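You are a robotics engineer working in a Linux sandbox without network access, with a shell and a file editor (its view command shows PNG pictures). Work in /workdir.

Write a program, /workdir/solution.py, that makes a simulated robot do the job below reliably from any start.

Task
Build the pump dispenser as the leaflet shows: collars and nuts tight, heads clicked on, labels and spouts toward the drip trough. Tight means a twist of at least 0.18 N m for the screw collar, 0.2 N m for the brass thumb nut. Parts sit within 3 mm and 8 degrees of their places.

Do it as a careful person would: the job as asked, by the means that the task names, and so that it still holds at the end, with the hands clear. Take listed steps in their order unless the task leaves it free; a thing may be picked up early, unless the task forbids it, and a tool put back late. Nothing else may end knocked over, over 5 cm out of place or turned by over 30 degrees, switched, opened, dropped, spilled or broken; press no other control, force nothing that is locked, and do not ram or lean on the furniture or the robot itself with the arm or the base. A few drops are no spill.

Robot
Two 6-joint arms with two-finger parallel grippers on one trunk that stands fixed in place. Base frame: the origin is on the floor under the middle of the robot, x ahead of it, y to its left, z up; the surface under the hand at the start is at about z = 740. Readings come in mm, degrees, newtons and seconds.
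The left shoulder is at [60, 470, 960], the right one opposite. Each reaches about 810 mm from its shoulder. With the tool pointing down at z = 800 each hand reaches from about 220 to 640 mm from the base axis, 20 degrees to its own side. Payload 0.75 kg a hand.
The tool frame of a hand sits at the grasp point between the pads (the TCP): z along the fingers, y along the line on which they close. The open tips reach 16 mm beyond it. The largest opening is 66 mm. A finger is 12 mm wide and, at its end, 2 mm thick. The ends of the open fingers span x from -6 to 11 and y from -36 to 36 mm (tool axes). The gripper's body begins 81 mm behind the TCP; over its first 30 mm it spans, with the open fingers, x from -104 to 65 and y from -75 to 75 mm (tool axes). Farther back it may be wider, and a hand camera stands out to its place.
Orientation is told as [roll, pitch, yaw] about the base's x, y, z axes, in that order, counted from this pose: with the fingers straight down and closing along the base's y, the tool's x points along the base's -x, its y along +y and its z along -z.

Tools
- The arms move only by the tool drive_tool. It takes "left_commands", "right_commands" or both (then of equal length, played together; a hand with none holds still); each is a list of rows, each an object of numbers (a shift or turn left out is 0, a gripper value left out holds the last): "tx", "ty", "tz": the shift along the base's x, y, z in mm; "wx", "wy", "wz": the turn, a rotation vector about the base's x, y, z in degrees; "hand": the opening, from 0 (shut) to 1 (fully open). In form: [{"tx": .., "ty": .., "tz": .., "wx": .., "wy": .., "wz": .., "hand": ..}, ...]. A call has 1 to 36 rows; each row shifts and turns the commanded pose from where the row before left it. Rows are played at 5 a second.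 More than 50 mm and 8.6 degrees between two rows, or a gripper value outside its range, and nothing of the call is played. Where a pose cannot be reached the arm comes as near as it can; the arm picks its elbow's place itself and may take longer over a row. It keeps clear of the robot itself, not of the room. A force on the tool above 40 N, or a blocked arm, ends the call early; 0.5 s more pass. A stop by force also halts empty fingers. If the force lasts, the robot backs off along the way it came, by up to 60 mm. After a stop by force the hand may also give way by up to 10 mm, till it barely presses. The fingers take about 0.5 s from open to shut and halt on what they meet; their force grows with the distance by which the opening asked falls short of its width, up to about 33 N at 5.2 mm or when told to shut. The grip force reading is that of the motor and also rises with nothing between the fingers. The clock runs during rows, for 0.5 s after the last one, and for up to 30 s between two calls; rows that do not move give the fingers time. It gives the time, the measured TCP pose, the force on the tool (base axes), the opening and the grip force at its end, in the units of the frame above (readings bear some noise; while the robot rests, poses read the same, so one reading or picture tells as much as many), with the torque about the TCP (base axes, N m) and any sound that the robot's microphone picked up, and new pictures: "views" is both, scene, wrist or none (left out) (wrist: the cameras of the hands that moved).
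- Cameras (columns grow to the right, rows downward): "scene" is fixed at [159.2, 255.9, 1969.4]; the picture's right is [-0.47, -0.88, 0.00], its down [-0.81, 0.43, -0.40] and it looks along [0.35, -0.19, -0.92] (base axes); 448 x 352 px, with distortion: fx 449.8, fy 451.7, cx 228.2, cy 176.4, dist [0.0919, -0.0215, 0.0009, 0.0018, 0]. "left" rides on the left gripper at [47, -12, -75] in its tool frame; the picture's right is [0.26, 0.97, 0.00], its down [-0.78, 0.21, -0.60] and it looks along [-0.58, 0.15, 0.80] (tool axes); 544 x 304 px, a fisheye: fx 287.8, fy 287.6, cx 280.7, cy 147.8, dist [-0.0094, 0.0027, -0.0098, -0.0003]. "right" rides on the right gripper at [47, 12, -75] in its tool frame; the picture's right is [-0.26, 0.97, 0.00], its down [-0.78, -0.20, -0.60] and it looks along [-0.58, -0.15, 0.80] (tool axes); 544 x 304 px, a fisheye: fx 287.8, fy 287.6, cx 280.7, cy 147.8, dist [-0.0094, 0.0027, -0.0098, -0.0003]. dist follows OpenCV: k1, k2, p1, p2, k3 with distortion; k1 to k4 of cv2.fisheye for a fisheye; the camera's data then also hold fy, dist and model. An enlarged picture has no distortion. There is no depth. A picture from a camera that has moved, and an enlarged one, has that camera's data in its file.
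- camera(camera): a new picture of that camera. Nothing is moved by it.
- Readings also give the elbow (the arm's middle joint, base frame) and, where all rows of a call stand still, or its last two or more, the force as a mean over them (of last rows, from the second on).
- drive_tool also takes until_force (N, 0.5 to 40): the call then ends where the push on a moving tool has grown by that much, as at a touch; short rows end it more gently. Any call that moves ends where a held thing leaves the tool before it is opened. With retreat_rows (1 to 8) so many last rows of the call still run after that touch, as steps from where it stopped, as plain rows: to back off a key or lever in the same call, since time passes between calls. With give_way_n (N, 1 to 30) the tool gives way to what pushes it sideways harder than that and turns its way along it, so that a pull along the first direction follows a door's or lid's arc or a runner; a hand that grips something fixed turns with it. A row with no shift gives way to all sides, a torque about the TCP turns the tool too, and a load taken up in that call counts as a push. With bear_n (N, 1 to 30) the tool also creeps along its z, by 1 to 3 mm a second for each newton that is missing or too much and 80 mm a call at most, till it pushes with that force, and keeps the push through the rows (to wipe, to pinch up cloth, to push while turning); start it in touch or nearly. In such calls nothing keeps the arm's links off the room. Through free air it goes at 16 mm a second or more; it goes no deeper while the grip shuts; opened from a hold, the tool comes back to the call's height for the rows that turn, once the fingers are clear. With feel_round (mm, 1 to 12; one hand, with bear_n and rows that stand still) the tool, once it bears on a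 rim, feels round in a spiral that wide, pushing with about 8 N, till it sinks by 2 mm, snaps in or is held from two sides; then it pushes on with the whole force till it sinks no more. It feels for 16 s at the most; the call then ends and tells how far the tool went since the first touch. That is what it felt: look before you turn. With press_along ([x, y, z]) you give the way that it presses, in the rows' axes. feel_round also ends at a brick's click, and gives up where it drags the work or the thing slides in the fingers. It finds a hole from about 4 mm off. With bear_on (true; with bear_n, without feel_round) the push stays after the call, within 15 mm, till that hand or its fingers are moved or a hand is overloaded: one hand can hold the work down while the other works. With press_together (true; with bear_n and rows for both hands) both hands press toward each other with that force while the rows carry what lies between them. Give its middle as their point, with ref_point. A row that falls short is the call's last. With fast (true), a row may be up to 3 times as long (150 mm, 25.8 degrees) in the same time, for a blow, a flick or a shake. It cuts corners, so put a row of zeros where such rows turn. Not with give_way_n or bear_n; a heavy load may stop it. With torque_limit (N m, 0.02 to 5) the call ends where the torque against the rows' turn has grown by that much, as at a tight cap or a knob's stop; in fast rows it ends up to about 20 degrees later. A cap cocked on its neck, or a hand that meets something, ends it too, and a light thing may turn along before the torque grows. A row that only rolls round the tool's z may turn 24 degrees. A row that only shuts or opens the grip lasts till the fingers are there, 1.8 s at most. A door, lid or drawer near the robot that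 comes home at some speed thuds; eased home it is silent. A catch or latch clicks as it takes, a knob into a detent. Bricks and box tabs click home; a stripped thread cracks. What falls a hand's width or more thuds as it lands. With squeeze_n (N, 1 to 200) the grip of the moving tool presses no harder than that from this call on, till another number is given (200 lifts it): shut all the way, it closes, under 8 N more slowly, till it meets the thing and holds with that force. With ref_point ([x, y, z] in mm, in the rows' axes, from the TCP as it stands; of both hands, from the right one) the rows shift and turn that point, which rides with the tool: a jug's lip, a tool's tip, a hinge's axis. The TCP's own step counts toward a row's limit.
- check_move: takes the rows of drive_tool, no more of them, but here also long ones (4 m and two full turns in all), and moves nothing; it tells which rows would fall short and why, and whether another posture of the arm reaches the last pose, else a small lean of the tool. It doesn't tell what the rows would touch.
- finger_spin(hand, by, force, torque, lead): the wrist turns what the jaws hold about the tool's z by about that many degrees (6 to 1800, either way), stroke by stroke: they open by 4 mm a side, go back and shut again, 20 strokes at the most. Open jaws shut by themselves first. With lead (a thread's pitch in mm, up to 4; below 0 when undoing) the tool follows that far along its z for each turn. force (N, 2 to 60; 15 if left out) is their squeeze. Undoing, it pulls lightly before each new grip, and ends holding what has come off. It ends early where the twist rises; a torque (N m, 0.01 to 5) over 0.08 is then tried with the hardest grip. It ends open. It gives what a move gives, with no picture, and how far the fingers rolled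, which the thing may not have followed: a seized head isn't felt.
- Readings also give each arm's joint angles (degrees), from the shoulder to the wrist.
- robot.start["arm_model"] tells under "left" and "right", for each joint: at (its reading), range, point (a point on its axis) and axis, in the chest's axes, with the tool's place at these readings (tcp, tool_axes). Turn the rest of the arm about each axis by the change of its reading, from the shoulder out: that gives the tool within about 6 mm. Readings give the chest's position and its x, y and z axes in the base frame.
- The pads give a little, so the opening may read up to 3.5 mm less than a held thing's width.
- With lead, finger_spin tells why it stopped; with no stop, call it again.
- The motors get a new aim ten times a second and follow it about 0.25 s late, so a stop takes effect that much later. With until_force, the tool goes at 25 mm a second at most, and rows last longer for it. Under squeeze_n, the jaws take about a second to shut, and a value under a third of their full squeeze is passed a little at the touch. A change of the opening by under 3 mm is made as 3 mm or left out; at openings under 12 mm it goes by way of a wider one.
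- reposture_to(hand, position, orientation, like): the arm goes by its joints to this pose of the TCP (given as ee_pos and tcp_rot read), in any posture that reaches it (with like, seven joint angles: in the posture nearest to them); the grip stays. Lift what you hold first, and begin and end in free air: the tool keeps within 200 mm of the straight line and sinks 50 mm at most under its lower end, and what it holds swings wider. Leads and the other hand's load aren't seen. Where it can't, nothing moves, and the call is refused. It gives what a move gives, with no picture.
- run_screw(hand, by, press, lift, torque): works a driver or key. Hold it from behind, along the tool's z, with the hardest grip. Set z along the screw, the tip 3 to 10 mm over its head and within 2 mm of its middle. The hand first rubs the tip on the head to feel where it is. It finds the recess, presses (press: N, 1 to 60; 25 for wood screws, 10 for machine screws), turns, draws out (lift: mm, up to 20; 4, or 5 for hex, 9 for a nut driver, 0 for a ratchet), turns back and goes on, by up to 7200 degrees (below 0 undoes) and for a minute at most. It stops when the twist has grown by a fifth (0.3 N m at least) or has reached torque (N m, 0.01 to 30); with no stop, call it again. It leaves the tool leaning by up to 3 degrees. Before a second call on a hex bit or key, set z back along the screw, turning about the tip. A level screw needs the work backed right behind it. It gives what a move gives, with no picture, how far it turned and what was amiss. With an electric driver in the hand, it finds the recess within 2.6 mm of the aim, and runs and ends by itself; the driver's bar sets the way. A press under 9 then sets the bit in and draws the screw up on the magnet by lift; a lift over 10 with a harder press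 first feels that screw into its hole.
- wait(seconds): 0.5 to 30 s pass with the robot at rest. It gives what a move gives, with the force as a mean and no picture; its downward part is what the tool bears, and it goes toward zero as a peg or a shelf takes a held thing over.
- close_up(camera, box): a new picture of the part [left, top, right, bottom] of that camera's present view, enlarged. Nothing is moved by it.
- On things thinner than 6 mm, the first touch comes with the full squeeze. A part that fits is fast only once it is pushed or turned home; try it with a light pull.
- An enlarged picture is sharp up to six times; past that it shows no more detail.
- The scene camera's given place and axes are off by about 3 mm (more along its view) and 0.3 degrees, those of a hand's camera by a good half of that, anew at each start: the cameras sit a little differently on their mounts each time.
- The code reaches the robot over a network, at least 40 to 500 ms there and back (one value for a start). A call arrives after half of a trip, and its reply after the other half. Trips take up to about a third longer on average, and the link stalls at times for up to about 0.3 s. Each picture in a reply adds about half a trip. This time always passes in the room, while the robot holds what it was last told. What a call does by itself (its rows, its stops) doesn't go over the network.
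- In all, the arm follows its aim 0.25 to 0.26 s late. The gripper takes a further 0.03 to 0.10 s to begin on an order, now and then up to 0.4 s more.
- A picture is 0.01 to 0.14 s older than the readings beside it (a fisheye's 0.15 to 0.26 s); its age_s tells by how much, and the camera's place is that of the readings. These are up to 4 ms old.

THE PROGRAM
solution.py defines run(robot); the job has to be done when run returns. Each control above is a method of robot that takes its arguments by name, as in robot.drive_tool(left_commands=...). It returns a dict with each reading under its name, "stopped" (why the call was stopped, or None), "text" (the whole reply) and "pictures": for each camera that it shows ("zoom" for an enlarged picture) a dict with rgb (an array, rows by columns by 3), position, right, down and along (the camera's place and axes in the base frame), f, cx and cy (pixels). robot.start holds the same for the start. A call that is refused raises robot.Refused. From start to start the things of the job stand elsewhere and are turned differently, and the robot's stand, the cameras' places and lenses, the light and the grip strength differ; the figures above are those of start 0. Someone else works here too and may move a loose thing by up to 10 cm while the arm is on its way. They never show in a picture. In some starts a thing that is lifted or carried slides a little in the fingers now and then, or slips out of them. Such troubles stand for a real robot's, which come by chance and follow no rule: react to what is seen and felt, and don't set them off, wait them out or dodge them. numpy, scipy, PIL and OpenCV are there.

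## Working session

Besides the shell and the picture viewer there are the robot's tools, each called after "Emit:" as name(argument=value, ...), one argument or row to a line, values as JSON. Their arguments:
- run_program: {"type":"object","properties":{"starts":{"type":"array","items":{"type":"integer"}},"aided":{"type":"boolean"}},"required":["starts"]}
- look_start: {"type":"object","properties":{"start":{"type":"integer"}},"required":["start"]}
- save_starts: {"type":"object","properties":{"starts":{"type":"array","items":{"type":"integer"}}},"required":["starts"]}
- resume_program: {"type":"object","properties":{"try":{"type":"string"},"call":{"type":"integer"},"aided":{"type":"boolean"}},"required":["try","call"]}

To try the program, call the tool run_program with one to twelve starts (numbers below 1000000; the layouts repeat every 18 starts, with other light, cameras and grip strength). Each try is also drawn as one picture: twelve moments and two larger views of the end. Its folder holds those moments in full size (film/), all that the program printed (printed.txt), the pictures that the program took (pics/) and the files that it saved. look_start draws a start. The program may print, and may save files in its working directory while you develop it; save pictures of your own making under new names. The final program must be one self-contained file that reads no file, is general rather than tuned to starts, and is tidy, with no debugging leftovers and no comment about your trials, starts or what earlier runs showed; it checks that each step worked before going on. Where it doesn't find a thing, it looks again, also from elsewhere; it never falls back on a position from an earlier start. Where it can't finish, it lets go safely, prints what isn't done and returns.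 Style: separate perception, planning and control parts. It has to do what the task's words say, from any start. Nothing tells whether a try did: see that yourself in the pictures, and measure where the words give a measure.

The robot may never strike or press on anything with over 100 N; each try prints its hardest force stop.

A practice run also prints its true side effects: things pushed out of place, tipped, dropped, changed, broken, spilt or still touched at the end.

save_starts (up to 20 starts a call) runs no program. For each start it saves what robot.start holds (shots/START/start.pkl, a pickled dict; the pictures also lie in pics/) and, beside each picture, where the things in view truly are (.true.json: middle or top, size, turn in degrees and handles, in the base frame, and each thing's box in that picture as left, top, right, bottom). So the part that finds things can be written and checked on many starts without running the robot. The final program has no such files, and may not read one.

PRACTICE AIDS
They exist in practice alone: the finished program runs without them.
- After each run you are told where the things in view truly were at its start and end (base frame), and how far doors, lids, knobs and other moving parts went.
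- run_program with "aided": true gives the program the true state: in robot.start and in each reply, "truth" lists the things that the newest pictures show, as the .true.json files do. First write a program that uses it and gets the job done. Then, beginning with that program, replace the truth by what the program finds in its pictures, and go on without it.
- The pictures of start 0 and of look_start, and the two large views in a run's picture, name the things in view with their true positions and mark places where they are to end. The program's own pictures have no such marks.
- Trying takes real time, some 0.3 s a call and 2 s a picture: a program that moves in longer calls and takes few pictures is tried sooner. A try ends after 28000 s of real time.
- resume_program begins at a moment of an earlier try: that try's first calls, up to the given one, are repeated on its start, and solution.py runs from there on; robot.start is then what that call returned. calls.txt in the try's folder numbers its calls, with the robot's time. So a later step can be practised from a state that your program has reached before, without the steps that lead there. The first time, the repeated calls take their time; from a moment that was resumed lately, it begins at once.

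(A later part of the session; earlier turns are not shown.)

```bash
cd /workdir && for d in runs/017*; do echo == $d; cut -c1-200 $d/log.txt | tail -80; done
```

```text
== runs/017_start44
  33    57   look 0.3s  shamp 0.69 d0.5/0.2 | sta80
  33    57 SETDOWN [554.6 468.9] 
  33    57 PICK left condi [440. 253. 740.] cost 0.3 tilt 0
  34    62   move l 252 err [-0.6 -1.3 -0.3 -0.1 -0.4 -0.3]  
  35    64   move l 43 err [ 0.7 -0.4 -0.6  0.2  0.1  0. ]  
  36    64   look 0.5s  condi 0.73 d0.6/0.3 | sta72 rac74 tro78 sha88 bod83 lea94 tub69 tub58
  37    67   move l 21 err [-0.9 -0.7 -0.2 -0.  -0.1  0.1]  
  38    67   look 0.1s  condi 0.74 d0.4/0.1 | sta70 rac73 tro78 sha90 bod85 lea83
  39    69   move l 13 err [-0.   0.3  1.1 -0.1  0.1  0.1]  
  40    69   look 0.1s  condi 0.75 d0.1/0.1 | sta69 rac78 tro74 sha89 bod81 lea89
  41    71   opening 0 23.3 24.7
  42    73   move l 25 err [-0.7  0.   0.1  0.1  0.3 -0. ]  
  43    77   move l 254 err [-1.3  0.7 -0.2 -0.1 -0.1 -0.1]  
  44    77   look 0.1s  condi 0.76 d0.6/0.4 | rac82 sha90
  45    80   move l 15 touch err [-0.8  0.1  1.7  0.  -0.   0.1] [0.1, 1.7, 7.7] tw -0.10
  46    82   opening 31 31.5 0.0
  47    84   move l 26 err [ 0.3  0.   1.6  0.  -0.5  0. ]  
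  48    84   look 0.4s  condi 0.74 d0.4/0.1 | rac84 sha83
  48    84 SETDOWN [354.3 490.1] 
  48    84 PICK right troug [417. -39. 740.] cost 0.3 tilt 0
  49    88   move l 163 err [-0.9 -2.   1.4 -0.1 -0.1 -0.3]  
  50    89   move l 3 err [ 0.5 -0.3 -0.7 -0.1  0.1  0.2]  
  51    93   move r 450 err [ 2.6  0.2  2.3 -0.1 -0.   0.1]  
  52    96   move r 127 err [-0.9 -1.   2.6  0.2 -0.3  0.2]  
  53    96   look 0.4s  troug 0.94 d2.6/0.6 | sta78
  54    99   move r 20 err [-0.   1.7  1.8  0.3 -0.4  0.3]  
  55    99   look 0.1s  troug 0.95 d0.4/0.2 | sta78
  56   101   move r 12 err [ 0.7 -0.9 -0.6  0.2  0.1 -0.2]  
  57   101   look 0.0s  troug 0.94 d0.2/0.1 | sta83
  58   102   opening 0 31.9 24.8
  59   104   move r 14 err [ -2.3  -3.5 -11.3  -0.9   0.7   0. ]  
  60   107   move r 113 err [-4.5  2.9  3.4  0.2 -0.   0.4]  
  61   107   look 0.1s  troug 0.94 d0.9/0.4 | 
  62   110   move r 20 touch err [ 2.1 -3.7  1.3 -0.2  0.3 -0.4] [-3.7, -5.6, 4.6] tw 0.07
  63   111   opening 40 39.8 0.1
  64   113   move r 23 err [ 1.3 -1.5 -2.2 -0.1 -0.1 -0.2]  
  65   113   look 0.2s  troug 0.95 d0.8/0.3 | 
  65   113 SETDOWN [317.3  -4.5] 
  65   113 DRAG left [600.2  40.7 740. ] -1 [-60.   0.   0.] tilt 40 y -1
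  66   118   move r 535 err [ 2.6 -1.6  5.2 -0.1 -1.  -0.2]  
  67   120   move r 9 err [-0.2 -0.9 -2.9  0.1  0.3 -0.1]  
  68   124   move l 484 err [ 0.1  1.5  1.7 -0.2  0.1  0.2]  
  69   126   move l 112 err [-0.8 -0.4 -1.1  0.2  0.   0. ]  
  70   126   look 0.6s  stand 0.76 d2.4/0.4 | bar85 lea75 hea78
  71   130   move l 53 err [-0.3  0.5  0.2 -0.2 -0.1  0.3]  
  72   134   move l 74 touch err [ 5.7  5.3  4.2 -2.2  1.3  2.5] [21.1, -6.5, 4.1] tw 0.07
  73   136   move l 20 touch err [-0.6 -1.5 -1.2  0.1  0.1  0.1] [-10.0, 9.3, 3.2] tw 0.04
  74   138   move l 51 err [-0.7  0.6 -6.5  0.5  0.4 -0.2]  
  75   138   look 0.9s  stand 0.76 d7.7/3.5 | rac87 bar91 lea90 hea87
  75   138   stand [538.4  43.  740.2] -4 175
  75   138 DRAG left [538.4  43.  740.2] -4 [-133.8  148.6    0. ] tilt 24 y -1
  76   143   move l 18 err [-0.7 -0.8  0.8  0.   0.2 -0.4]  
  77   143   look 0.6s  stand 0.80 d0.8/0.2 | rac89 bar77 lea88 col87 hea79 hea91
  78   147   move l 54 err [ 1.8  1.8  2.3 -0.  -0.2  0. ]  
  79   153   move l 216 touch err [ 1.7 -2.9  3.4 -0.4 -0.1  0.6] [14.2, -14.9, -0.1] tw 0.03
  80   155   move l 20 touch err [-1.8 -1.5 -0.7  0.   0.2 -0.3] [-6.1, 5.0, 2.6] tw 0.07
  81   158   move l 54 err [-0.2 -0.2 -1.3  0.  -0.   0.3]  
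  82   158   look 0.8s  stand 0.80 d2.5/1.2 | rac76 tro88 hea69 hea76 hea90
  82   158   stand [407.6 190.2 740.3] -3 -20
  82   158 PICK right bar [ 646. -244.  758.] cost 7.4 tilt 10
  83   163   move l 350 err [ 3.3 -4.   6.6 -0.7 -0.7 -0.6]  
  84   165   move l 9 err [-1.1  2.4  1.2  0.1 -0.3 -0. ]  
  85   169   move r 416 err [-2.7 -4.  -1.  -0.3  0.7  0.2]  
  86   170   move r 8 err [-1.2  1.3 -0.9 -0.3  0.2 -0.2]  
  87   170   look 0.4s  bar 0.97 d1.6/1.0 | lea85 hea89 nut82
  88   173   move r 22 err [ 0.2 -2.4 -1.7 -0.3  0.4 -0.4]  
  89   173   look 0.1s  bar 0.97 d0.4/0.2 | lea78 hea90 nut75
  90   175   move r 9 err [ 0.6  0.1  1.8  0.  -0.5 -0.3]  
  91   175   look 0.0s  bar 0.97 d0.2/0.1 | lea80 hea89 nut86
  92   177   opening 0 31.9 25.0
  93   179   move r 19 err [-1.1 -0.4 -5.9  0.  -0.  -0. ]  
  94   183   move r 391 err [0.3 1.7 0.1 0.2 0.2 0.3]  
  95   183   look 0.4s  bar 0.97 d0.2/0.4 | tro86 col79
  96   186   move r 15 touch err [-1.1 -1.8  0.9 -0.3  0.2 -0.1] [-5.6, -7.6, 7.4] tw 0.01
  97   187   opening 39 38.3 0.0
  98   189   move r 25 err [ 0.6 -0.2 -0.4 -0.4 -0.1 -0.3]  
  99   189   look 0.4s  bar 0.97 d1.5/0.3 | tro91 col78
  99   189 SETDOWN [ 263.  -142.2] 
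  99   189 shift True [([264.0, -142.0, 744.0], 93.0, 0)] [ 263.  -142.2  740. ]
  99   189 END left [ 0.7  0.1 -0.2 -1.1 -0.5 -0.3  0.   0.1 -0.2  0.9 -2.2 -0. ] right [ 0.8  0.  -0.5 -2.6  1.4 -0.   0.   0.6 -0.5  0.2  1.4 -0. ]
== runs/017_start51
  33    64   look 0.3s  shamp 0.74 d0.9/0.4 | sta61 rac72
  33    64 SETDOWN [515.  508.9] 
  33    64 PICK left condi [427. 322. 740.] cost 0.3 tilt 0
  34    69   move l 214 err [-0.1 -1.4  1.7 -0.3 -0.3 -0.3]  
  35    71   move l 44 err [-0.8 -1.1  0.3 -0.1  0.1 -0.2]  
  36    71   look 0.5s  condi 0.76 d0.8/0.2 | sta62 rac69 tro86 bod73 lea90 tub70 tub69
  37    74   move l 22 err [-0.5 -1.1 -0.5  0.1 -0.1 -0.1]  
  38    74   look 0.1s  condi 0.78 d0.2/0.0 | sta57 rac67 tro87 bod74 lea87 tub73 tub64
  39    77   move l 14 err [-1.1 -0.6 -0.6  0.2 -0.  -0. ]  
  40    77   look 0.1s  condi 0.77 d0.3/0.1 | rac68 tro88 bod69 lea87 tub0 tub78
  41    79   opening 0 22.5 33.4
  42    81   move l 25 err [-0.3 -0.  -0.2  0.  -0.   0. ]  
  43    86   move l 249 err [-0.5  0.4 -0.9 -0.1  0.5  0.2]  
  44    86   look 0.2s  condi 0.82 d0.6/0.4 | rac70 bod82
  45    88   move l 15 touch err [ 0.3  0.2  0.8 -0.1 -0.2 -0.1] [-0.3, 0.3, 5.4] tw -0.05
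  46    90   opening 31 30.6 0.0
  47    92   move l 29 err [ 1.4  0.6  2.4  0.2 -0.5 -0. ]  
  48    92   look 0.2s  condi 0.84 d0.4/0.1 | bod83
  48    92 SETDOWN [355.5 560.4] 
  48    92 PICK left troug [460.  56. 740.] cost 0.6 tilt 0
  49    99   move l 513 err [ 0.4 -0.8  1.2 -0.3 -0.3  0. ]  
  50   101   move l 132 err [-0.7  0.3  0.4 -0.1  0.1 -0.1]  
  51   101   look 0.5s  troug 0.95 d1.5/0.2 | sta64 col80 hea82 hea87
  52   104   move l 20 err [-0.2 -0.2 -0.6 -0.1  0.3  0.1]  
  53   104   look 0.1s  troug 0.94 d0.3/0.1 | sta65 col86 hea85
  54   107   move l 9 err [-0.1  0.8 -0.6  0.2  0.2 -0.1]  
  55   107   look 0.0s  troug 0.93 d0.2/0.0 | sta68 col91 hea83
  56   109   opening 0 31.7 32.7
  57   111   move l 19 err [-0.6  1.1 -5.8  0.6  0.5  0. ]  
  58   116   move l 266 err [ 0.  -0.3  0.5 -0.1 -0.2 -0.1]  
  59   116   look 0.1s  troug 0.94 d0.5/0.2 | sta61
  60   119   move l 16 touch err [ 0.5 -0.4  0.8 -0.2 -0.2 -0.1] [-2.2, 1.8, 2.2] tw 0.03
  61   121   opening 40 39.8 0.1
  62   123   move l 24 err [ 1.2 -0.4  2.2 -0.2 -0.4 -0.1]  
  63   123   look 0.2s  troug 0.95 d0.4/0.2 | sta53
  63   123 SETDOWN [275.5 249.9] 
  63   123 PICK right colla [329. -42. 740.] cost 0.2 tilt 0
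  64   128   move l 346 err [-0.5  0.6  1.6  0.1 -0.4 -0.4]  
  65   129   move l 3 err [ 0.3  0.3 -1.1 -0.   0.1 -0. ]  
  66   133   move r 494 err [-0.9  1.3 -1.  -0.2 -0.1  0.4]  
  67   135   move r 5 err [ 0.3 -0.8 -0.5 -0.1 -0.   0. ]  
  68   135   look 0.5s  colla 0.87 d4.6/1.5 | sta88 col75 hea84 hea89
  69   138   move r 21 err [0.6 0.7 0.4 0.2 0.1 0.2]  
  70   138   look 0.2s  colla 0.83 d0.4/0.1 | col77 hea87 hea87
  71   141   move r 15 err [ 1.1 -1.3 -0.  -0.2 -0.3 -0.3]  
  72   141   look 0.0s  colla 0.82 d0.3/0.0 | col73 hea82 hea85
  73   143   move r 1 err [-0.3 -0.8  0.1 -0.1  0.1  0.1]  
  74   143   look 0.0s  colla 0.80 d0.2/0.0 | col75 hea78 hea87
  75   146   opening 0 31.3 32.9
  76   148   move r 20 err [-1.2 -2.3 -5.  -0.6  0.3  0.1]  
  77   150   move r 66 err [-1.8  0.7 -0.4  0.1 -0.1 -0.3]  
  78   150   look 0.2s  colla 0.86 d0.4/0.4 | bar69 col77 hea84 hea85
  79   153   move r 15 touch err [ 0.8 -0.3  1.   0.2 -0.1 -0. ] [0.2, 0.9, 3.5] tw -0.06
  80   154   opening 39 39.1 0.1
  81   156   move r 28 err [-0.1 -0.3 -0.4 -0.1  0.2  0.1]  
  82   156   look 0.3s  colla 0.87 d0.6/0.2 | col81 hea86 hea89
  82   156 SETDOWN [265.3 -40.6] 
  82   156 DRAG left [579.4  87.4 740. ] 0 [-180.    0.    0.] tilt 24 y -1
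  83   162   move r 508 err [-0.7 -1.2  3.1  0.1 -0.3  0.4]  
  84   163   move r 3 err [ 0.6 -1.1  0.1  0.1  0.1 -0.2]  
  85   168   move l 449 err [-0.7 -0.5  1.7 -0.1  0.   0.3]  
  86   170   move l 103 err [-0.2  1.  -0.3  0.   0.  -0.2]  
  87   170   look 0.5s  stand 0.76 d2.0/0.3 | bar76 lea94 hea87 hea83
  88   174   move l 53 err [ 0.2  0.1 -0.2 -0.3 -0.  -0.4]  
  89   180   move l 197 touch err [ 3.  -0.6  0.7 -1.6  1.3  2.7] [18.1, -7.0, 1.2] tw 0.01
  90   182   move l 20 touch err [-0.  -0.1 -1.8  0.3  0.2 -0.1] [-5.6, 5.6, 2.2] tw 0.09
  91   184   move l 52 err [ 0.5 -0.3 -3.5  0.4  0.1  0.1]  
  92   184   look 1.0s  stand 0.78 d8.8/16.3 | rac69 tub12 tub63 col90 hea83 hea87 hea84
  92   184   stand [392.3  91.9 740.1] -16 33
  92   184 DRAG left [392.3  91.9 740.1] -16 [-18.5  57.1   0. ] tilt 0 y -4
  93   189   move l 19 err [ 1.1  0.   0.3 -0.1 -0.2  0. ]  
  94   189   look 0.4s  stand 0.67 d0.5/0.6 | lea91 col87
  95   192   move l 56 err [-1.   0.2 -0.4 -0.2  0.1  0.1]  
  96   196   move l 66 touch err [ -2.2 -16.2  11.2  -0.9  -2.2  -3.1] [5.4, -19.8, 6.2] tw -0.09
  97   198   move l 23 touch err [ 0.2  1.  -0.6  0.1  0.  -0. ] [-5.1, 4.6, 2.5] tw -0.14
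  98   200   move l 54 err [ 0.3 -0.1 -1.4  0.2  0.2  0.2]  
  99   200   look 0.7s  stand 0.63 d6.7/5.4 | rac72 lea91 col82
  99   200   stand [377.9 135.  740.1] -11 -5
  99   200 shift False [([714.0, -240.0, 762.0], -67.0, 0)] [ 716.6 -234.8  758. ]
  99   200 END left [-0.8 -0.1  0.2  0.3  1.2 -0.2  0.   0.3 -0.4 -0.2 -1.5  0. ] right [ 0.6 -0.2 -0.1  0.  -1.1 -1.1  0.  -0.1 -0.1  0.1 -0.2  0. ]
```

```bash
cd /workdir && cat src/a_geometry.py src/b_parts.py
```

```text
"""Builds the pump dispenser with two soft arms.

The left arm pulls the stand into its own reach and assembles the parts in the leaflet's order;
the right arm passes it the parts that lie too far off. Every grasp and every fit is aimed by
matching edge models of the parts to the hand camera's picture.

Units are millimetres, degrees and newtons; a pose is a 4 x 4 matrix.
"""
import contextlib
import copy
import functools
import itertools
from dataclasses import dataclass

import cv2
import numpy as np
from scipy.spatial.transform import Rotation

# ======================================================================================
# Geometry
# ======================================================================================

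TABLE_Z = 740.0
TABLE_AREA = np.array([(225.0, -570.0), (830.0, 630.0)])      # where things may lie
UP = np.array([0.0, 0.0, 1.0])


def unit(v):
    v = np.asarray(v, float)
    return v / np.maximum(np.linalg.norm(v, axis=-1, keepdims=True), 1e-9)


def wrap(angle, period=360.0):
    return (angle + period / 2) % period - period / 2


def turn(vector):
    """The rotation matrix of a rotation vector."""
    return cv2.Rodrigues(np.radians(np.asarray(vector, float)))[0]


def turn_vector(rotation):
    return Rotation.from_matrix(rotation).as_rotvec(degrees=True)


def pose_of(position=(0, 0, 0), rotation=None):
    pose = np.eye(4)
    pose[:3, 3] = position
    if rotation is not None:
        pose[:3, :3] = rotation
    return pose


def upright(x, y, z=TABLE_Z, yaw=0.0):
    return pose_of((x, y, z), turn((0, 0, yaw)))


def inverse(pose):
    return pose_of(-pose[:3, :3].T @ pose[:3, 3], pose[:3, :3].T)


def apply(pose, points):
    return np.asarray(points, float) @ pose[:3, :3].T + pose[:3, 3]


def shifted(pose, shift):
    return pose_of(pose[:3, 3] + shift, pose[:3, :3])


def spun(pose, angle):
    return pose @ pose_of(rotation=turn(angle * UP))


def yaw_of(pose):
    return np.degrees(np.arctan2(pose[1, 0], pose[0, 0]))


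def tilt_of(pose):
    return np.degrees(np.arccos(np.clip(pose[2, 2], -1, 1)))


def heading(vector):
    return np.degrees(np.arctan2(vector[1], vector[0]))


def twist_about(pivot, twist):
    """The motion that shifts a pivot by twist[:3] and turns about it by twist[3:]."""
    rotation = turn(twist[3:])
    return pose_of(pivot + twist[:3] - rotation @ pivot, rotation)


def twist_between(start, end, pivot=None):
    """The twist about a pivot (the start's origin, unless given) that leads from start to end."""
    pivot = start[:3, 3] if pivot is None else pivot
    motion = end @ inverse(start)
    return np.r_[apply(motion, pivot) - pivot, turn_vector(motion[:3, :3])]


def lever(pose, pivot):
    """The matrix that turns a twist in a pose's own axes into a twist about the pivot."""
    rotation = pose[:3, :3]
    swing = np.radians(np.cross(rotation.T, pivot - pose[:3, 3]).T)
    return np.block([[rotation, swing], [np.zeros((3, 3)), rotation]])


def blend(start, end, share):
    return twist_about(start[:3, 3], share * twist_between(start, end)) @ start


def table_grid(step, area=TABLE_AREA):
    x, y = np.meshgrid(*(np.arange(low, high + 1, step) for low, high in np.transpose(area)))
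    return np.c_[x.ravel(), y.ravel(), np.full(x.size, TABLE_Z)]


def corners_of(box):
    return np.array(list(itertools.product(*np.transpose(box))), float)


def hoops(start, end, radius, count):
    """Rings of points along a rod."""
    angles = np.linspace(0, 2 * np.pi, 10, endpoint=False)
    ring = radius * np.c_[np.cos(angles), np.sin(angles)] @ np.linalg.svd((end - start)[None])[2][1:]
    return [centre + ring for centre in np.linspace(start, end, count)]


class Shape:
    """The edges that a thing shows in a picture, and the boxes and rods that it fills."""

    SPACING = 2.5

    def __init__(self, dark=False):
        self.dark = dark
        self.points = np.zeros((0, 3))
        self.tangents = np.zeros((0, 3))
        self.radii = np.zeros(0)
        self.boxes = []
        self.rods = []

    def _add(self, points, tangents, radius):
        self.points = np.vstack([self.points, points])
        self.tangents = np.vstack([self.tangents, np.broadcast_to(tangents, points.shape)])
        self.radii = np.r_[self.radii, np.full(len(points), radius)]

    def line(self, start, end, radius=0.0):
        """A straight edge; with a radius, the two outlines of a rod about that line."""
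        start, end = np.array(start, float), np.array(end, float)
        count = max(3, round(np.linalg.norm(end - start) / self.SPACING))
        points = start + (np.arange(count)[:, None] + 0.5) / count * (end - start)
        for side in (radius, -radius) if radius else (0.0,):
            self._add(points, unit(end - start), side)

    def loop(self, corners, radius=0.0):
        for start, end in zip(corners, corners[1:] + corners[:1]):
            self.line(start, end, radius)

    def frame(self, x, y, z, half_x, half_y, radius=0.0):
        signs = ((1, 1), (1, -1), (-1, -1), (-1, 1))
        self.loop([(x + i * half_x, y + j * half_y, z) for i, j in signs], radius)

    def ring(self, x, y, z, radius):
        angles = np.linspace(0, 2 * np.pi, max(12, round(radius * 4)), endpoint=False)
        cos, sin, zero = np.cos(angles), np.sin(angles), 0 * angles
        self._add(np.c_[x + radius * cos, y + radius * sin, z + zero], np.c_[-sin, cos, zero], 0.0)

    def fill(self, x, y, low, high, half_x, half_y):
        self.boxes.append([(x - half_x, y - half_y, low), (x + half_x, y + half_y, high)])

    def box(self, x, y, low, high, half_x, half_y, solid=True):
        for z in (low, high):
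            self.frame(x, y, z, half_x, half_y)
        for i, j in itertools.product((-half_x, half_x), (-half_y, half_y)):
            self.line((x + i, y + j, low), (x + i, y + j, high))
        if solid:
            self.fill(x, y, low, high, half_x, half_y)

    def rod(self, start, end, radius):
        self.line(start, end, radius)
        self.rods.append((np.array(start, float), np.array(end, float), radius))

    def cylinder(self, x, y, low, high, radius):
        self.rod((x, y, low), (x, y, high), radius)
        self.ring(x, y, low, radius)
        self.ring(x, y, high, radius)

    def rounded_box(self, low, high, half_x, half_y, radius):
        a, b = half_x - radius, half_y - radius
        corners = [(a, b), (a, -b), (-a, -b), (-a, b)]
        for corner, following in zip(corners, corners[1:] + corners[:1]):
            self.rod((*corner, low + radius), (*corner, high - radius), radius)
            for z in (low + radius, high - radius):
                self.rod((*corner, z), (*following, z), radius)
        self.fill(0, 0, low, high, a, b)
        self.fill(0, 0, low + radius, high - radius, half_x, b)
        self.fill(0, 0, low + radius, high - radius, a, half_y)

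    def skin(self):
        """Points on the surface, a few millimetres apart."""
        clouds = [self.points[self.radii == 0]]
        for start, end, radius in self.rods:
            clouds += hoops(start, end, radius, 2 + int(np.linalg.norm(end - start) / 8))
        for low, high in np.array(self.boxes):
            grid = np.array(list(itertools.product(*map(np.linspace, low, high, 2 + (high - low).astype(int) // 14))))
            clouds.append(grid[np.any((grid == low) | (grid == high), axis=1)])
        cloud = np.vstack(clouds)
        return cloud[np.unique(np.floor(cloud / 4), axis=0, return_index=True)[1]]

    def hulls(self):
        """Convex point sets that cover it."""
        return ([corners_of(box) for box in self.boxes]
                + [np.vstack(hoops(start, end, radius, 2)) for start, end, radius in self.rods])

    def middle(self):
        return (self.skin.min(0) + self.skin.max(0)) / 2

    def radius(self):
        return np.linalg.norm(self.skin - self.middle, axis=1).max() + 1

    def core(self):
        """Some sixty points spread through the inside."""
        random = np.random.default_rng(0)
        clouds = [random.uniform(low, high, (1 + int(np.prod(np.subtract(high, low)) / 50), 3))
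                  for low, high in self.boxes]
        for start, end, radius in self.rods:
            count = 1 + int(np.linalg.norm(end - start) * radius / 2)
            across = np.linalg.svd((end - start)[None])[2][1:]
            clouds.append(np.linspace(start, end, count) + random.uniform(-0.7, 0.7, (count, 2)) @ across * radius)
        return random.permutation(np.vstack(clouds))[:60]

    def edges(self, eye):
        """Edge points as seen from the eye, and the direction across each edge."""
        sight = eye - self.points
        sight -= self.tangents * np.sum(sight * self.tangents, axis=1, keepdims=True)
        across = unit(np.cross(self.tangents, sight))
        radii = self.radii[:, None]
        lean = np.minimum(np.abs(radii) / (np.linalg.norm(sight, axis=1, keepdims=True) + 1e-6), 1)
        points = self.points + radii * np.sqrt(1 - lean ** 2) * across
        return points + np.abs(radii) * lean * unit(sight), across

    def depth(self, eye, rays, shrink=0.15):
        """How far each ray from the eye runs until it meets the shape (inf if it misses)."""
        nearest = np.full(len(rays), np.inf)
        slopes = 1 / np.where(np.abs(rays) < 1e-9, 1e-9, rays).T
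        for low, high in self.boxes:
            a = (np.add(low, shrink) - eye)[:, None] * slopes
            b = (np.subtract(high, shrink) - eye)[:, None] * slopes
            enter, leave = np.minimum(a, b).max(0), np.maximum(a, b).min(0)
            nearest = np.where((enter < leave) & (leave > 0), np.minimum(nearest, enter), nearest)
        for start, end, radius in self.rods:
            length = np.linalg.norm(end - start)
            axis, offset = (end - start) / length, eye - start
            rise, height = rays @ axis + 1e-9, offset @ axis
            a, b = 1 - rise ** 2 + 1e-8, rays @ offset - rise * height
            gap = b * b - a * (offset @ offset - height ** 2 - (radius - shrink) ** 2)
            root = np.sqrt(np.maximum(gap, 0))
            foot, top = -height / rise, (length - height) / rise
            enter = np.maximum((-b - root) / a, np.minimum(foot, top))
            leave = np.minimum((-b + root) / a, np.maximum(foot, top))
            nearest = np.where((enter < leave) & (leave > 0), np.minimum(nearest, enter), nearest)
        return nearest


# ======================================================================================
# The parts. Each frame lies under the part's middle, with -x toward label, spout or trough.
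# ======================================================================================

PLATE = (57.0, 128.0, 10.0)         # half depth, half width, thickness
ROW_X, SEAT_X = 23.0, -32.0         # the row of pockets and posts; the trough's seat
POCKET_YS, POST_YS = (66.0, 0.0, -66.0), (112.0, -112.0)
POCKET_TOP, POST_TOP, STUD_TOP = 42.0, 122.0, 144.0
NECK_TOP, STEM_TOP, TUBE_LENGTH = 106.0, 39.0, 95.0
LABEL = np.array([-22.3, 0.0, 68.0])        # the middle of the print on a flask
SLEEVE_YS, SLEEVE_TOP = (60.0, 0.0, -60.0), 109.0
CRADLE_TOP, BAR_THICKNESS = 18.0, 8.0


def stand_shape():
    shape = Shape()
    shape.box(0, 0, 0, PLATE[2], *PLATE[:2])
    for y in POCKET_YS:
        shape.box(ROW_X, y, PLATE[2], POCKET_TOP, 26, 26, solid=False)
        shape.frame(ROW_X, y, POCKET_TOP, 23.1, 23.1)
        for wall in (-24.5, 24.5):
            shape.fill(ROW_X + wall, y, PLATE[2], POCKET_TOP, 1.5, 26)
            shape.fill(ROW_X, y + wall, PLATE[2], POCKET_TOP, 26, 1.5)
        shape.loop([(ROW_X - 26.2, y + dy, z) for dy, z in ((-22, 28.7), (22, 28.7), (22, 41), (-22, 41))])
    for y in POST_YS:
        shape.cylinder(ROW_X, y, PLATE[2], POST_TOP, 6.5)
        shape.rod((ROW_X, y, POST_TOP), (ROW_X, y, STUD_TOP), 2.8)
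        for dx, dy in ((17.8, 96.5), (20.2, 98.9)):
            rail = [(SEAT_X + x, np.sign(y) * end, 13) for x, end in ((-dx, 36), (-dx, dy), (dx, dy), (dx, 36))]
            for start, end in zip(rail, rail[1:]):
                shape.line(start, end)
    return shape


def trough_shape():
    shape = Shape(dark=True)
    shape.box(0, 0, 2, 17.5, 16.4, 90.2)
    shape.box(0, 0, 2, 17.5, 11.6, 95)
    for x, y in itertools.product((-11.6, 11.6), (-90.2, 90.2)):
        shape.cylinder(x, y, 2, 17.5, 4.8)
    return shape


def flask_shape():
    shape = Shape()
    shape.rounded_box(0, 92, 22, 22, 5)
    shape.cylinder(0, 0, 92, NECK_TOP, 11.8)
    shape.ring(0, 0, NECK_TOP, 9)
    shape.loop([(-22.1, y, z) for y, z in ((-16.7, 42), (16.7, 42), (16.7, 82.5), (-16.7, 82.5))])
    return shape


def tube_shape():
    """The frame lies under the flange."""
    shape = Shape()
    for low, high, radius in ((0, 2, 12), (2, 16.5, 6.4), (19, STEM_TOP, 3.9)):
        shape.cylinder(0, 0, low, high, radius)
    shape.rod((0, 0, -TUBE_LENGTH), (0, 0, 0), 3)
    return shape


def collar_shape():
    shape = Shape(dark=True)
    shape.cylinder(0, 0, 0, 17, 16)
    return shape


def bar_shape():
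    shape = Shape()
    shape.box(0, 0, 0, BAR_THICKNESS, 16, 125)
    for y in POCKET_YS + POST_YS:
        shape.ring(0, y, BAR_THICKNESS, 8.7 if y in POCKET_YS else 3.4)
    return shape


def nut_shape():
    shape = Shape()
    shape.cylinder(0, 0, 5, 14.4, 12.9)
    shape.rod((0, 0, 0), (0, 0, 5), 6.9)
    shape.ring(0, 0, 15, 3.3)
    return shape


def head_shape():
    shape = Shape(dark=True)
    shape.cylinder(0, 0, 0, 21.2, 11.4)
    shape.rod((-10.4, 0, 18.1), (-39.7, 0, 18.1), 3.8)
    shape.rod((-39.7, 0, 18.1), (-46.2, 0, 10.8), 3.8)
    return shape


def rack_shape():
    shape = Shape()
    shape.box(0, 0, 0, 7, 28, 85)
    for y in SLEEVE_YS:
        shape.cylinder(0, y, 7, SLEEVE_TOP, 13)
    return shape


def cradle_shape():
    shape = Shape()
    shape.box(0, 0, 0, 4, 22, 72)
    for y in (-66, 66):
        shape.box(0, y, 4, CRADLE_TOP, 22, 6)
    return shape


def leaflet_shape():
    """A sheet that stands on its long edge."""
    shape = Shape()
    shape.loop([(0, 210, 0), (0, -210, 0), (0, -210, 299), (0, 210, 299)])
    shape.fill(0.5, 0, 0, 299, 0.5, 210)
    return shape


# Colours against the table's: bounds on log green, log red / green and log blue / green.
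GREY = ((-0.55, -0.11, 0.08), (0.15, 0.0, 0.26))
SLATE = ((-1.1, -0.22, 0.1), (-0.2, -0.085, 0.4))
BLACK = ((-9.0, -0.16, 0.0), (-0.55, 0.06, 0.5))
WHITE = ((-0.12, -0.1, 0.045), (9.0, 0.03, 0.3))
ORANGE = ((-1.2, 0.26, -9.0), (0.2, 9.0, -0.1))
GREEN = ((-1.2, -9.0, -0.5), (0.2, -0.22, 0.2))
BRASS = ((-1.2, 0.05, -9.0), (0.4, 0.3, -0.35))
WOOD = ((-1.0, 0.08, -0.4), (0.0, 0.3, -0.05))


@dataclass(frozen=True, eq=False)
class Kind:
    name: str
    shape: Shape
    colour: tuple
    span: float = 360.0         # the range of turns about z that are told apart; 0 if round
    width: float = 0.0          # between the pads
    grip_z: float = 0.0         # height of the pads' middle
    lift: float = 25.0          # how far it has to rise to come free
    thread: float = 0.0         # how far it sinks in a turn
    tight: float = 0.0          # N m
    rest: tuple = (0, 0, 0, 0, 0, 0)    # the twist from a pose on the table to how it is laid out

    @property
    def score(self):
        """How well it has to match to count as found."""
        return 0.68 if self.shape.dark else 0.5

    @property
    def approach_width(self):
        return max(self.width + 22, 44)

    @property
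    def release_width(self):
        return self.width + 7


STAND = Kind("stand", stand_shape(), GREY)
TROUGH = Kind("drip trough", trough_shape(), BLACK, 180, 33, 17)
SHAMPOO = Kind("shampoo flask", flask_shape(), ORANGE, 360, 24, 101)
CONDITIONER = Kind("conditioner flask", SHAMPOO.shape, WHITE, 360, 24, 101)
BODY_WASH = Kind("body wash flask", SHAMPOO.shape, GREEN, 360, 24, 101)
TUBE = Kind("dip tube", tube_shape(), WHITE, 0, 13, 11, TUBE_LENGTH + 8)
COLLAR = Kind("screw collar", collar_shape(), BLACK, 0, 32, 11, thread=3, tight=0.18)
BAR = Kind("locking bar", bar_shape(), GREY, 180, 32, 5, rest=(0, 0, CRADLE_TOP, 0, 0, 0))
NUT = Kind("thumb nut", nut_shape(), BRASS, 0, 25.5, 10, thread=1, tight=0.2)
HEAD = Kind("pump head", head_shape(), BLACK, 360, 23, 11)
RACK = Kind("tube rack", rack_shape(), SLATE, 180)
CRADLE = Kind("bar rest", cradle_shape(), WOOD, 180)
LEAFLET = Kind("leaflet", leaflet_shape(), WHITE, 60, rest=(0, 0, 0, 0, 30, 0))
FLASKS = (SHAMPOO, CONDITIONER, BODY_WASH)      # from left to right, as on the leaflet


# ======================================================================================
# The robot
# ======================================================================================

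SIDES = {"left": -1, "right": 1}
TOOL_DOWN = np.diag([-1.0, 1.0, -1.0])
UPPER_ARM, FOREARM, HAND_LENGTH = np.array([59.55, 0.0, 300.0]), 300.0, 200.0
FULL_OPENING, TIP_Z = 66.0, 16.0

# Convex hulls of a shut finger in the tool frame.
BLADE = np.array([(8.8, -0.2, 16), (8.8, 0.8, 16), (-1.2, -0.3, 16.1), (-29.5, 7.4, -68.5),
                  (24.9, 39.7, -68.5), (24.9, 9, -68.5), (-29.5, 39.7, -68.5)])
KNUCKLE = np.array([(17.7 + 10.5 * np.cos(a), y, -50.5 + 10.5 * np.sin(a))
                    for a in np.radians(range(-90, 91, 30)) for y in (6, 25)]
                   + [(x, y, -80) for x in (-20, 18) for y in (8, 34)])
# The gripper's rail, its two cameras and the wrist as boxes in the tool frame.
HAND_BOXES = np.array([[(-38, -75, -150), (38, 75, -68)], [(-104, -28, -150), (0, 28, -81)],
                       [(0, -32, -120), (66, 32, -66)], [(-40, -45, -245), (40, 45, -150)]])


def shoulder(side):
    return np.array([60.0, -470.0 * SIDES[side], 960.0])


def links(side, joints):
    """The pose of each link; the last one is the tool."""
    roll, pitch = SIDES[side] * UP, np.array([0.0, 1.0, 0.0])
    offsets = (shoulder(side), 0 * UP, UPPER_ARM, FOREARM * UP, 0 * UP, HAND_LENGTH * UP)
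    steps = [pose_of(offset, turn(angle * axis))
             for offset, axis, angle in zip(offsets, (roll, pitch, pitch, roll, pitch, roll), joints)]
    return list(itertools.accumulate(steps, np.matmul))


def tool_pose(side, joints):
    return links(side, joints)[-1]


def jacobian(side, joints, pivot=None):
    """The tool's twist about a pivot (the TCP, unless given) for each degree of each joint."""
    poses = links(side, joints)
    pivot = poses[-1][:3, 3] if pivot is None else pivot
    axes = np.array([pose[:3, 1] if i in (1, 2, 4) else SIDES[side] * pose[:3, 2] for i, pose in enumerate(poses)])
    return np.c_[np.radians(np.cross(axes, [pivot - pose[:3, 3] for pose in poses])), axes].T


def joints_for(side, pose):
    """The elbow-up, wrist-down posture for a tool pose; the arm is straight if that is too far."""
    wrist = pose[:3, 3] - HAND_LENGTH * pose[:3, 2] - shoulder(side)
    upper, bend = np.linalg.norm(UPPER_ARM), np.arctan2(UPPER_ARM[0], UPPER_ARM[2])
    elbow = np.arccos(np.clip((wrist @ wrist - upper ** 2 - FOREARM ** 2) / (2 * upper * FOREARM), -1, 1))
    swing = np.arctan2(wrist[1], wrist[0])
    lift = (np.arctan2(np.hypot(wrist[0], wrist[1]), wrist[2])
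            - np.arctan2(FOREARM * np.sin(elbow), upper + FOREARM * np.cos(elbow)))
    rest = (turn(np.degrees((0, 0, swing))) @ turn(np.degrees((0, lift + elbow, 0)))).T @ pose[:3, :3]
    sign = SIDES[side]
    return np.degrees([sign * swing, lift - bend, elbow + bend, sign * np.arctan2(rest[1, 2], rest[0, 2]),
                       np.arccos(np.clip(rest[2, 2], -1, 1)), sign * np.arctan2(rest[2, 1], -rest[2, 0])])


def gravity_load(side, joints):
    """The hand's lever on each joint, in metres: the joints sag in proportion to it."""
    weight_at = apply(tool_pose(side, joints), (0, 0, -HAND_LENGTH / 2))
    return -np.degrees(jacobian(side, joints, weight_at)[2]) / 1000


def finger_hulls(opening):
    return [(hull + (0, opening / 2, 0)) * (1, side, 1) for hull in (BLADE, KNUCKLE) for side in (-1, 1)]


def hand_hulls(opening):
    return [corners_of(box) for box in HAND_BOXES] + finger_hulls(opening)


def arm_hulls(side, joints, opening):
    """Convex point sets that cover the whole arm."""
    *poses, tool = links(side, joints)
    base, elbow, wrist = (pose[:3, 3] for pose in poses[1:4])
    ball = 58 * unit(np.delete(list(itertools.product((-1, 0, 1), repeat=3)), 13, axis=0))
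    spine = (base - 150 * UP, base, elbow, wrist)
    return ([np.r_[start + ball, end + ball] for start, end in zip(spine, spine[1:])]
            + [apply(tool, hull) for hull in hand_hulls(opening)])


def finger_shape(opening):
    """The edges of the fingers that stand out in their own hand's camera."""
    shape = Shape()
    for near, outer, far, far_base, outer_base, *_ in finger_hulls(opening)[:2]:
        shape.line(near, far)
        shape.line(far, far + 0.55 * (far_base - far))
        shape.line(outer, outer + 0.45 * (outer_base - outer))
    return shape


def hand_distance(points, opening):
    """How far the nearest of some points in the tool frame is from the hand."""
    x, y, z = points[:, 0], np.abs(points[:, 1]) - opening / 2, points[:, 2]
    back = TIP_Z - z
    gaps = [np.c_[np.maximum(0.98 * (x - 9 - 0.24 * back), 0.95 * (-x - 1.5 - 0.33 * back)),
                  np.maximum(-y, 0.91 * (y - 1.5 - 0.46 * back)), np.maximum(-back, back - 90)]]
    gaps += [np.maximum(low - points, points - high) for low, high in HAND_BOXES]
    gaps = np.vstack(gaps)
    return np.min(np.linalg.norm(np.maximum(gaps, 0), axis=1) + np.minimum(gaps.max(1), 0), initial=np.inf)
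```

```bash
cd /workdir && cat src/d_world.py src/e_eyes.py
```

```text
# ======================================================================================
# Perception: where everything is, and how well that is known
# ======================================================================================

CREEP = (0.05, 0.05, 0.02, 0.02, 0.02, 0.04)      # how far a thing may move unnoticed during a call


class Frame:
    """A pose on a parent. Its error is a twist in its own axes, one block of the world's filter."""

    def __init__(self, world, parent, local, errors):
        self.parent, self.local, self.block = parent, local, world.allocate(errors)
        world.frames.append(self)

    @property
    def pose(self):
        return self.parent.pose @ self.local if self.parent else self.local

    @property
    def position(self):
        return self.pose[:3, 3]

    @property
    def root(self):
        return self.parent.root if self.parent else self

    def add_slopes(self, slopes, pivot, sign):
        slopes[:, self.block] += sign * lever(self.pose, pivot)
        if self.parent:
            self.parent.add_slopes(slopes, pivot, sign)

    def correct(self, change):
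        self.local = self.local @ twist_about(np.zeros(3), change[self.block])


class Thing(Frame):
    def __init__(self, world, kind):
        super().__init__(world, None, np.eye(4), np.ones(6))
        self.kind, self.lost, self.fitted = kind, True, False
        world.things.append(self)

    @property
    def known(self):
        return not self.lost and (not isinstance(self.parent, Thing) or self.parent.known)

    @property
    def body(self):
        return self.kind.shape, self.pose

    @property
    def skin(self):
        return apply(self.pose, self.kind.shape.skin)

    @property
    def grip_point(self):
        return apply(self.pose, self.kind.grip_z * UP)


class Hand(Frame):
    """The true tool pose: the joint readings, plus offsets and flex, plus passing slack in the base's axes."""

    OFFSETS = (1.2, 0.7, 0.9, 3.0, 2.5, 2.5)
    FLEX = (0.01, 1.5, 1.5, 6.0, 6.0, 0.01)
    SLACK = np.array([1.5, 1.5, 1.5, 0.5, 0.5, 0.5])

    def __init__(self, world, side, start):
        super().__init__(world, None, np.eye(4), self.SLACK)
        self.side, self.held = side, None
        self.calibration, self.joint_block = np.zeros(12), world.allocate(self.OFFSETS + self.FLEX)
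        self.read(start)
        mount = inverse(self.reading) @ View(start["pictures"][side]).pose
        self.camera = Frame(world, self, mount, (1.3, 1.3, 1.3, 0.15, 0.15, 0.15))

    def read(self, reply):
        rotation = Rotation.from_euler("xyz", reply[self.side + "_tcp_rot"], degrees=True).as_matrix()
        self.reading = pose_of(reply[self.side + "_ee_pos"], rotation @ TOOL_DOWN)
        self.opening = reply[self.side + "_width"]
        self.push = reply[self.side + "_ft_force"][2]
        self.twist = -self.reading[:3, 2] @ reply[self.side + "_torque"]
        rounded = np.delete(reply[self.side + "_joint angles"], 2).astype(float)
        slopes = jacobian(self.side, rounded)
        miss = twist_between(tool_pose(self.side, rounded), self.reading)
        self.joints = rounded + np.linalg.solve(slopes.T @ slopes + np.eye(6), slopes.T @ miss)
        self.load = gravity_load(self.side, self.joints)
        self.locate()

    def locate(self):
        self.true_joints = self.joints + self.calibration[:6] + self.calibration[6:] * self.load
        self.flange = tool_pose(self.side, self.true_joints)

    @property
    def pose(self):
        return pose_of(self.flange[:3, 3] + self.local[:3, 3], self.local[:3, :3] @ self.flange[:3, :3])

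    def readings_for(self, pose):
        """The joint readings at which the tool truly has that pose."""
        flange = pose_of(pose[:3, 3] - self.local[:3, 3], self.local[:3, :3].T @ pose[:3, :3])
        joints = joints_for(self.side, flange) - self.calibration[:6]
        return joints - self.calibration[6:] * gravity_load(self.side, joints)

    def add_slopes(self, slopes, pivot, sign):
        slopes[:, self.block] += sign * lever(pose_of(self.position), pivot)
        columns = jacobian(self.side, self.true_joints, pivot)
        slopes[:, self.joint_block] += sign * np.c_[columns, columns * self.load]

    def correct(self, change):
        super().correct(change)
        self.calibration += change[self.joint_block]
        self.locate()


class World:
    """A Kalman filter over the things, the hands and the cameras."""

    def __init__(self, start):
        self.covariance, self.frames, self.things = np.zeros((0, 0)), [], []
        self.hands = {side: Hand(self, side, start) for side in SIDES}
        self.overview = View(start["pictures"]["scene"])
        self.scene = Frame(self, None, self.overview.pose, (3, 3, 6, 0.3, 0.3, 0.3))

    def allocate(self, errors):
        size = len(self.covariance)
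        self.covariance = np.pad(self.covariance, (0, len(errors)))
        self.covariance[size:, size:] = np.diag(np.square(errors))
        return slice(size, size + len(errors))

    def all(self, *kinds):
        return [thing for thing in self.things if thing.known and (thing.kind in kinds or not kinds)]

    def read(self, reply):
        """Takes new joint readings. Things creep, and the farther an arm went, the less of its slack is left."""
        for thing in self.things:
            self.covariance[thing.block, thing.block] += np.diag(np.square(CREEP))
        for hand in self.hands.values():
            before = hand.joints
            hand.read(reply)
            travel = np.linalg.norm((hand.joints - before) * (1, 1, 1, 1, 1, 0.1))
            kept = np.exp(-travel / 60 - min(travel, 1) / 50)
            hand.local = blend(np.eye(4), hand.local, kept)
            self.covariance[hand.block] *= kept
            self.covariance[:, hand.block] *= kept
            self.covariance[hand.block, hand.block] += np.diag((1 - kept ** 2) * hand.SLACK ** 2)

    def slopes(self, frame, reference, pivot):
        """How the twist of a frame against a reference depends on the filter's errors."""
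        slopes = np.zeros((6, len(self.covariance)))
        for member, sign in ((frame, 1), (reference, -1)):
            if member:
                member.add_slopes(slopes, pivot, sign)
        return slopes

    def doubt(self, frame, reference, pivot):
        slopes = self.slopes(frame, reference, pivot)
        return slopes @ self.covariance @ slopes.T

    def measure(self, frame, reference, pivot, information, pull):
        """Takes in a twist of a frame against a reference; pull is information times twist."""
        slopes = self.slopes(frame, reference, pivot)
        shared = self.covariance @ slopes.T
        gain = shared @ np.linalg.inv(np.eye(6) + information @ slopes @ shared)
        covariance = self.covariance - gain @ information @ shared.T
        self.covariance = (covariance + covariance.T) / 2
        change = gain @ pull
        for member in self.frames:
            member.correct(change)

    def loosen(self, thing, errors, about=None):
        """Allows for a thing having moved, by errors along and about the axes of a pose."""
        about = thing.pose if about is None else about
        spread = lever(inverse(thing.pose) @ about, np.zeros(3)) * errors
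        self.covariance[thing.block, thing.block] += spread @ spread.T

    def put(self, thing, parent, local, errors):
        """Forgets what was known of a thing's pose and sets it anew."""
        thing.parent, thing.local, thing.lost = parent, local, False
        self.covariance[thing.block] = self.covariance[:, thing.block] = 0
        self.loosen(thing, errors)

    def hand_over(self, thing, parent, spin=0.0):
        """Lets a thing ride on a new parent from where it is now, with its model spun about its axis."""
        pose, carry = spun(thing.pose, spin), np.eye(len(self.covariance))
        carry[thing.block] = lever(pose, thing.position).T @ self.slopes(thing, parent, thing.position)
        self.covariance = carry @ self.covariance @ carry.T
        thing.parent, thing.local = parent, inverse(parent.pose) @ pose if parent else pose

    def constrain(self, thing, reference, pose, errors):
        """Takes in that a thing has a pose, within errors along and about that pose's axes."""
        weights = np.linalg.inv(lever(pose, thing.position) * errors)
        information = weights.T @ weights
        self.measure(thing, reference, thing.position, information, information @ twist_between(thing.pose, pose))


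# ======================================================================================
# Perception: tracking known things and finding new ones
# ======================================================================================

ON_TABLE = np.array([1.0, 1.0, 0.0, 0.0, 0.0, 1.0])      # the ways in which a standing thing can move
GOOD_MATCH = 0.5


class Sight:
    """One view of the world."""

    def __init__(self, world, view, camera):
        self.world, self.view, self.camera = world, view, camera
        self.quality = {}
        hulls = []
        for hand in world.hands.values():
            if hand is camera.parent:
                hulls += [apply(hand.pose, hull) for hull in finger_hulls(hand.opening)]
            else:
                hulls += arm_hulls(hand.side, hand.true_joints, hand.opening)
        blank = view.rgb.max(axis=2) == 0 if camera is world.scene else False
        view.hidden = cv2.dilate(self.cover(hulls) | blank, np.ones((9, 9))) > 0

    def project(self, points):
        return self.view.project(apply(inverse(self.camera.pose), points))

    def cover(self, hulls):
        return self.view.cover([apply(inverse(self.camera.pose), hull) for hull in hulls])

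    def screens(self, *but):
        return [thing.body for thing in self.world.all() if thing not in but]

    def confirms(self, thing):
        return self.quality.get(thing, 0) > GOOD_MATCH

    def fit(self, things, slack=np.zeros(6)):
        """Matches things as one rigid group; None if too little of them is in view."""
        bodies, screens = [thing.body for thing in things], self.screens(*things)
        seen = outline(self.view, self.camera.pose, bodies, screens)
        if len(seen) < 10:
            return None
        pivot = seen.points.mean(0)
        covariance = self.world.doubt(things[0], self.camera, pivot) + np.diag(np.square(slack) + 0.05)
        return fit(self.view, self.camera.pose, bodies, screens, seen, pivot, covariance)

    def believe(self, frame, found, roughness=1.0):
        """Feeds a match to the filter, allowing for small errors of the models."""
        ray = found.pivot - self.camera.position
        error = roughness * max(0.2, 0.4 * np.linalg.norm(ray) / self.view.focal[0])
        share = error / (np.linalg.norm(found.seen.points.std(0)) + 1)
        noise = np.diag([error ** 2] * 3 + [np.degrees(share) ** 2] * 3)
        noise[:3, :3] += np.outer(ray, ray) * share ** 2
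        damping = np.linalg.inv(np.eye(6) + found.information @ noise)
        self.world.measure(frame, self.camera, found.pivot, damping @ found.information, damping @ found.pull)

    def track(self, *wanted):
        """Finds the camera's pose from all that stands in view, then the pose of each thing."""
        standing = [thing for thing in self.world.all() if not isinstance(thing.root, Hand)]
        standing.sort(key=lambda thing: np.linalg.norm(thing.position - self.camera.position))
        steady = [thing for thing in standing if self.steady(thing)]
        if steady and np.trace(self.world.doubt(steady[0], self.camera, steady[0].position)) > 6:
            found = self.fit(steady)
            if found and found.quality > 0.4 and len(found.seen) > 100:
                self.believe(steady[np.bincount(found.seen.owner).argmax()], found, roughness=4)
        for thing in sorted(self.world.all(), key=lambda thing: -len(thing.kind.shape.points)):
            if thing in wanted or (thing in steady and self.is_landmark(thing)):
                self.follow(thing, thing in wanted)
        return self

    def calibrate(self):
        """Finds how a hand camera sits on its mount from its own fingers."""
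        hand = self.camera.parent
        bare = copy.copy(self.view)
        bare.hidden = np.zeros_like(bare.hidden)
        found = refine(bare, self.camera.pose, [(finger_shape(hand.opening), hand.pose)], hand.position,
                       self.world.doubt(hand, self.camera, hand.position), reaches=(10, 6, 4, 3, 2))
        if found.quality > GOOD_MATCH:
            self.believe(hand, found)

    def steady(self, thing):
        return np.trace(self.world.doubt(thing, self.world.scene, thing.position)[:2, :2]) < 40

    def pixel_size(self, kind, position):
        return kind.shape.radius * self.view.focal[0] / np.linalg.norm(position - self.camera.position)

    def is_landmark(self, thing):
        return self.pixel_size(thing.kind, thing.position) > 14 and thing.kind is not CRADLE

    def follow(self, thing, insist):
        found = self.fit([thing])
        if not found:
            return
        if insist and found.quality < 0.65 and not thing.fitted:
            slack = 5 * ON_TABLE if thing.parent is None else np.array([2, 2, 2, 4, 4, 4])
            wider = self.fit([thing], slack)
            if wider.quality > max(GOOD_MATCH, found.quality + 0.12):
                self.world.loosen(thing, slack, pose_of(wider.pivot))
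                found = wider
        self.quality[thing] = found.quality
        if self.confirms(thing):
            self.believe(thing, found, roughness=4 if thing.kind is LEAFLET else 1)
        elif thing.parent is None and len(found.seen) > 50 and found.quality < 0.25:
            thing.lost = any(map(self.confirms, self.quality))

    def printed(self, flask, face):
        """Whether there is print on the face that lies so many degrees round a flask; None if it isn't seen."""
        pose, eye = spun(flask.pose, face), self.camera.position
        y, z = np.meshgrid(np.arange(-14, 15), np.arange(-12, 13))
        points = apply(pose, np.dstack([0 * y, y, z]) + LABEL)
        pixels, brush = self.project(points), np.ones((7, 7))
        seen = self.view.shows(pixels) & in_sight(eye, points.reshape(-1, 3), self.screens(flask)).reshape(y.shape)
        seen = cv2.erode(seen.astype(np.uint8), brush) > 0
        if seen.mean() < 0.6 or unit(apply(pose, LABEL) - eye) @ pose[:3, 0] < 0.3:
            return None
        ink = cv2.morphologyEx(self.view.sample(pixels)[..., 0], cv2.MORPH_BLACKHAT, brush)
        return bool(np.percentile(ink[seen], 90) > 2.5)

    def colours(self):
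        """Each pixel's colour against the table's, as the kinds' colour bounds take it."""
        pixels = self.project(table_grid(15))
        smooth = np.log(cv2.blur(self.view.rgb, (3, 3)).astype(np.float32) + 10)
        table = self.view.pick(smooth, pixels[self.view.shows(pixels)])
        red, green, blue = np.moveaxis(smooth - (np.median(table, axis=0) if len(table) else 0), 2, 0)
        return np.dstack([green, red - green, blue - green])

    def unexplained(self, kind, near):
        """The patches of a kind's colour that belong to no known thing and are not far too large."""
        known = self.cover([apply(thing.pose, hull) for thing in self.world.all() for hull in thing.kind.shape.hulls])
        mask = cv2.inRange(self.colours, *kind.colour)
        mask[self.view.hidden | (cv2.dilate(known, np.ones((7, 7))) > 0)] = 0
        radius = self.pixel_size(kind, near)
        _, patches, sizes, _ = cv2.connectedComponentsWithStats(mask)
        mask[sizes[patches, cv2.CC_STAT_AREA] > 12 * radius ** 2] = 0
        mask = cv2.morphologyEx(mask, cv2.MORPH_CLOSE, np.ones((1 + 2 * int(radius / 10),) * 2))
        return np.pad(mask[1:-1, 1:-1], 1) > 0

    def detect(self, kind, rest, area=TABLE_AREA):
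        """The best (score, pose, match) of a thing that rests in the given way in an area."""
        mask, shape = self.unexplained(kind, (*np.mean(area, 0), TABLE_Z)), kind.shape
        step = 8 if shape.radius > 70 else 4
        core = apply(rest, shape.core)
        rest, core = shifted(rest, core.mean(0) * (-1, -1, 0)), core - core.mean(0) * (1, 1, 0)
        spots = table_grid(step, area)
        blurred = cv2.blur(mask.astype(np.float32), (15, 15))
        pixels = self.project(spots + core.mean(0))
        spots = spots[self.view.shows(pixels) & (self.view.pick(blurred, pixels) > 0.1)]
        period = kind.span if tilt_of(rest) < 45 else 360
        yaws = np.arange(-period / 2, period / 2, 6 if shape.radius > 70 else 10) if period else np.zeros(1)
        filled = np.array([self.view.pick(mask, self.project(spots[:, None] + core @ turn(yaw * UP).T)).mean(1)
                           for yaw in yaws])
        best = 0, None, None
        for attempt in range(8):
            if not filled.size or filled.max() < 0.2 or best[0] > (0.85 if attempt < 2 else kind.score):
                break
            spot = spots[filled.max(0).argmax()]
            near = np.linalg.norm(spots - spot, axis=1) < 30
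            variants = [np.r_[spots[near][row.argmax()] - spot, yaw * UP]
                        for yaw, row in zip(yaws, filled[:, near]) if row.max() > 0.85 * filled.max()]
            pose = shifted(rest, spot)
            corners = spot + core.mean(0) + corners_of([-np.ones(3), np.ones(3)]) * (shape.radius + 15)
            found = match(self.view.crop(self.project(corners), 10), self.camera.pose, [(shape, pose)], spot,
                          np.diag([400, 400, 0.01, 0.01, 0.01, 1e6]), max(10, shape.radius / 8) * np.eye(6)[:2],
                          variants, self.screens())
            pose = found.motion @ pose
            score = found.quality * min(1, 5 * self.view.pick(mask, self.project(apply(pose, shape.core))).mean())
            best = max(best, (score, pose, found), key=lambda item: item[0])
            filled[:, near] = 0
        return best

    def find(self, thing, area=TABLE_AREA):
        """Looks for a lost thing, and puts it back in the world if it is there."""
        score, pose, found = self.detect(thing.kind, twist_about(np.zeros(3), np.array(thing.kind.rest)), area)
        self.quality[thing] = score
        if score > thing.kind.score:
            self.world.put(thing, None, pose, 30 * ON_TABLE + 0.15)
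            found.pivot, found.pull = apply(found.motion, found.pivot), np.zeros(6)
            self.believe(thing, found)
        return not thing.lost


def stitched(views):
    """Joins enlarged pictures from one camera into a single view."""
    focal = np.median([view.focal[0] for view in views])
    low = np.min([-view.centre / view.focal for view in views], axis=0) * focal
    high = np.max([(view.size - view.centre) / view.focal for view in views], axis=0) * focal
    width, height = (high - low).astype(int)
    rgb = np.zeros((height, width, 3), np.uint8)
    for view in views:
        scale = focal / view.focal
        cv2.warpAffine(view.rgb, np.c_[np.diag(scale), -low - scale * view.centre], (width, height), rgb,
                       cv2.INTER_LINEAR, cv2.BORDER_TRANSPARENT)
    right, down, along, position = views[0].pose[:3].T
    return View(dict(rgb=rgb, right=right, down=down, along=along, position=position, f=focal, cx=-low[0], cy=-low[1]))
```

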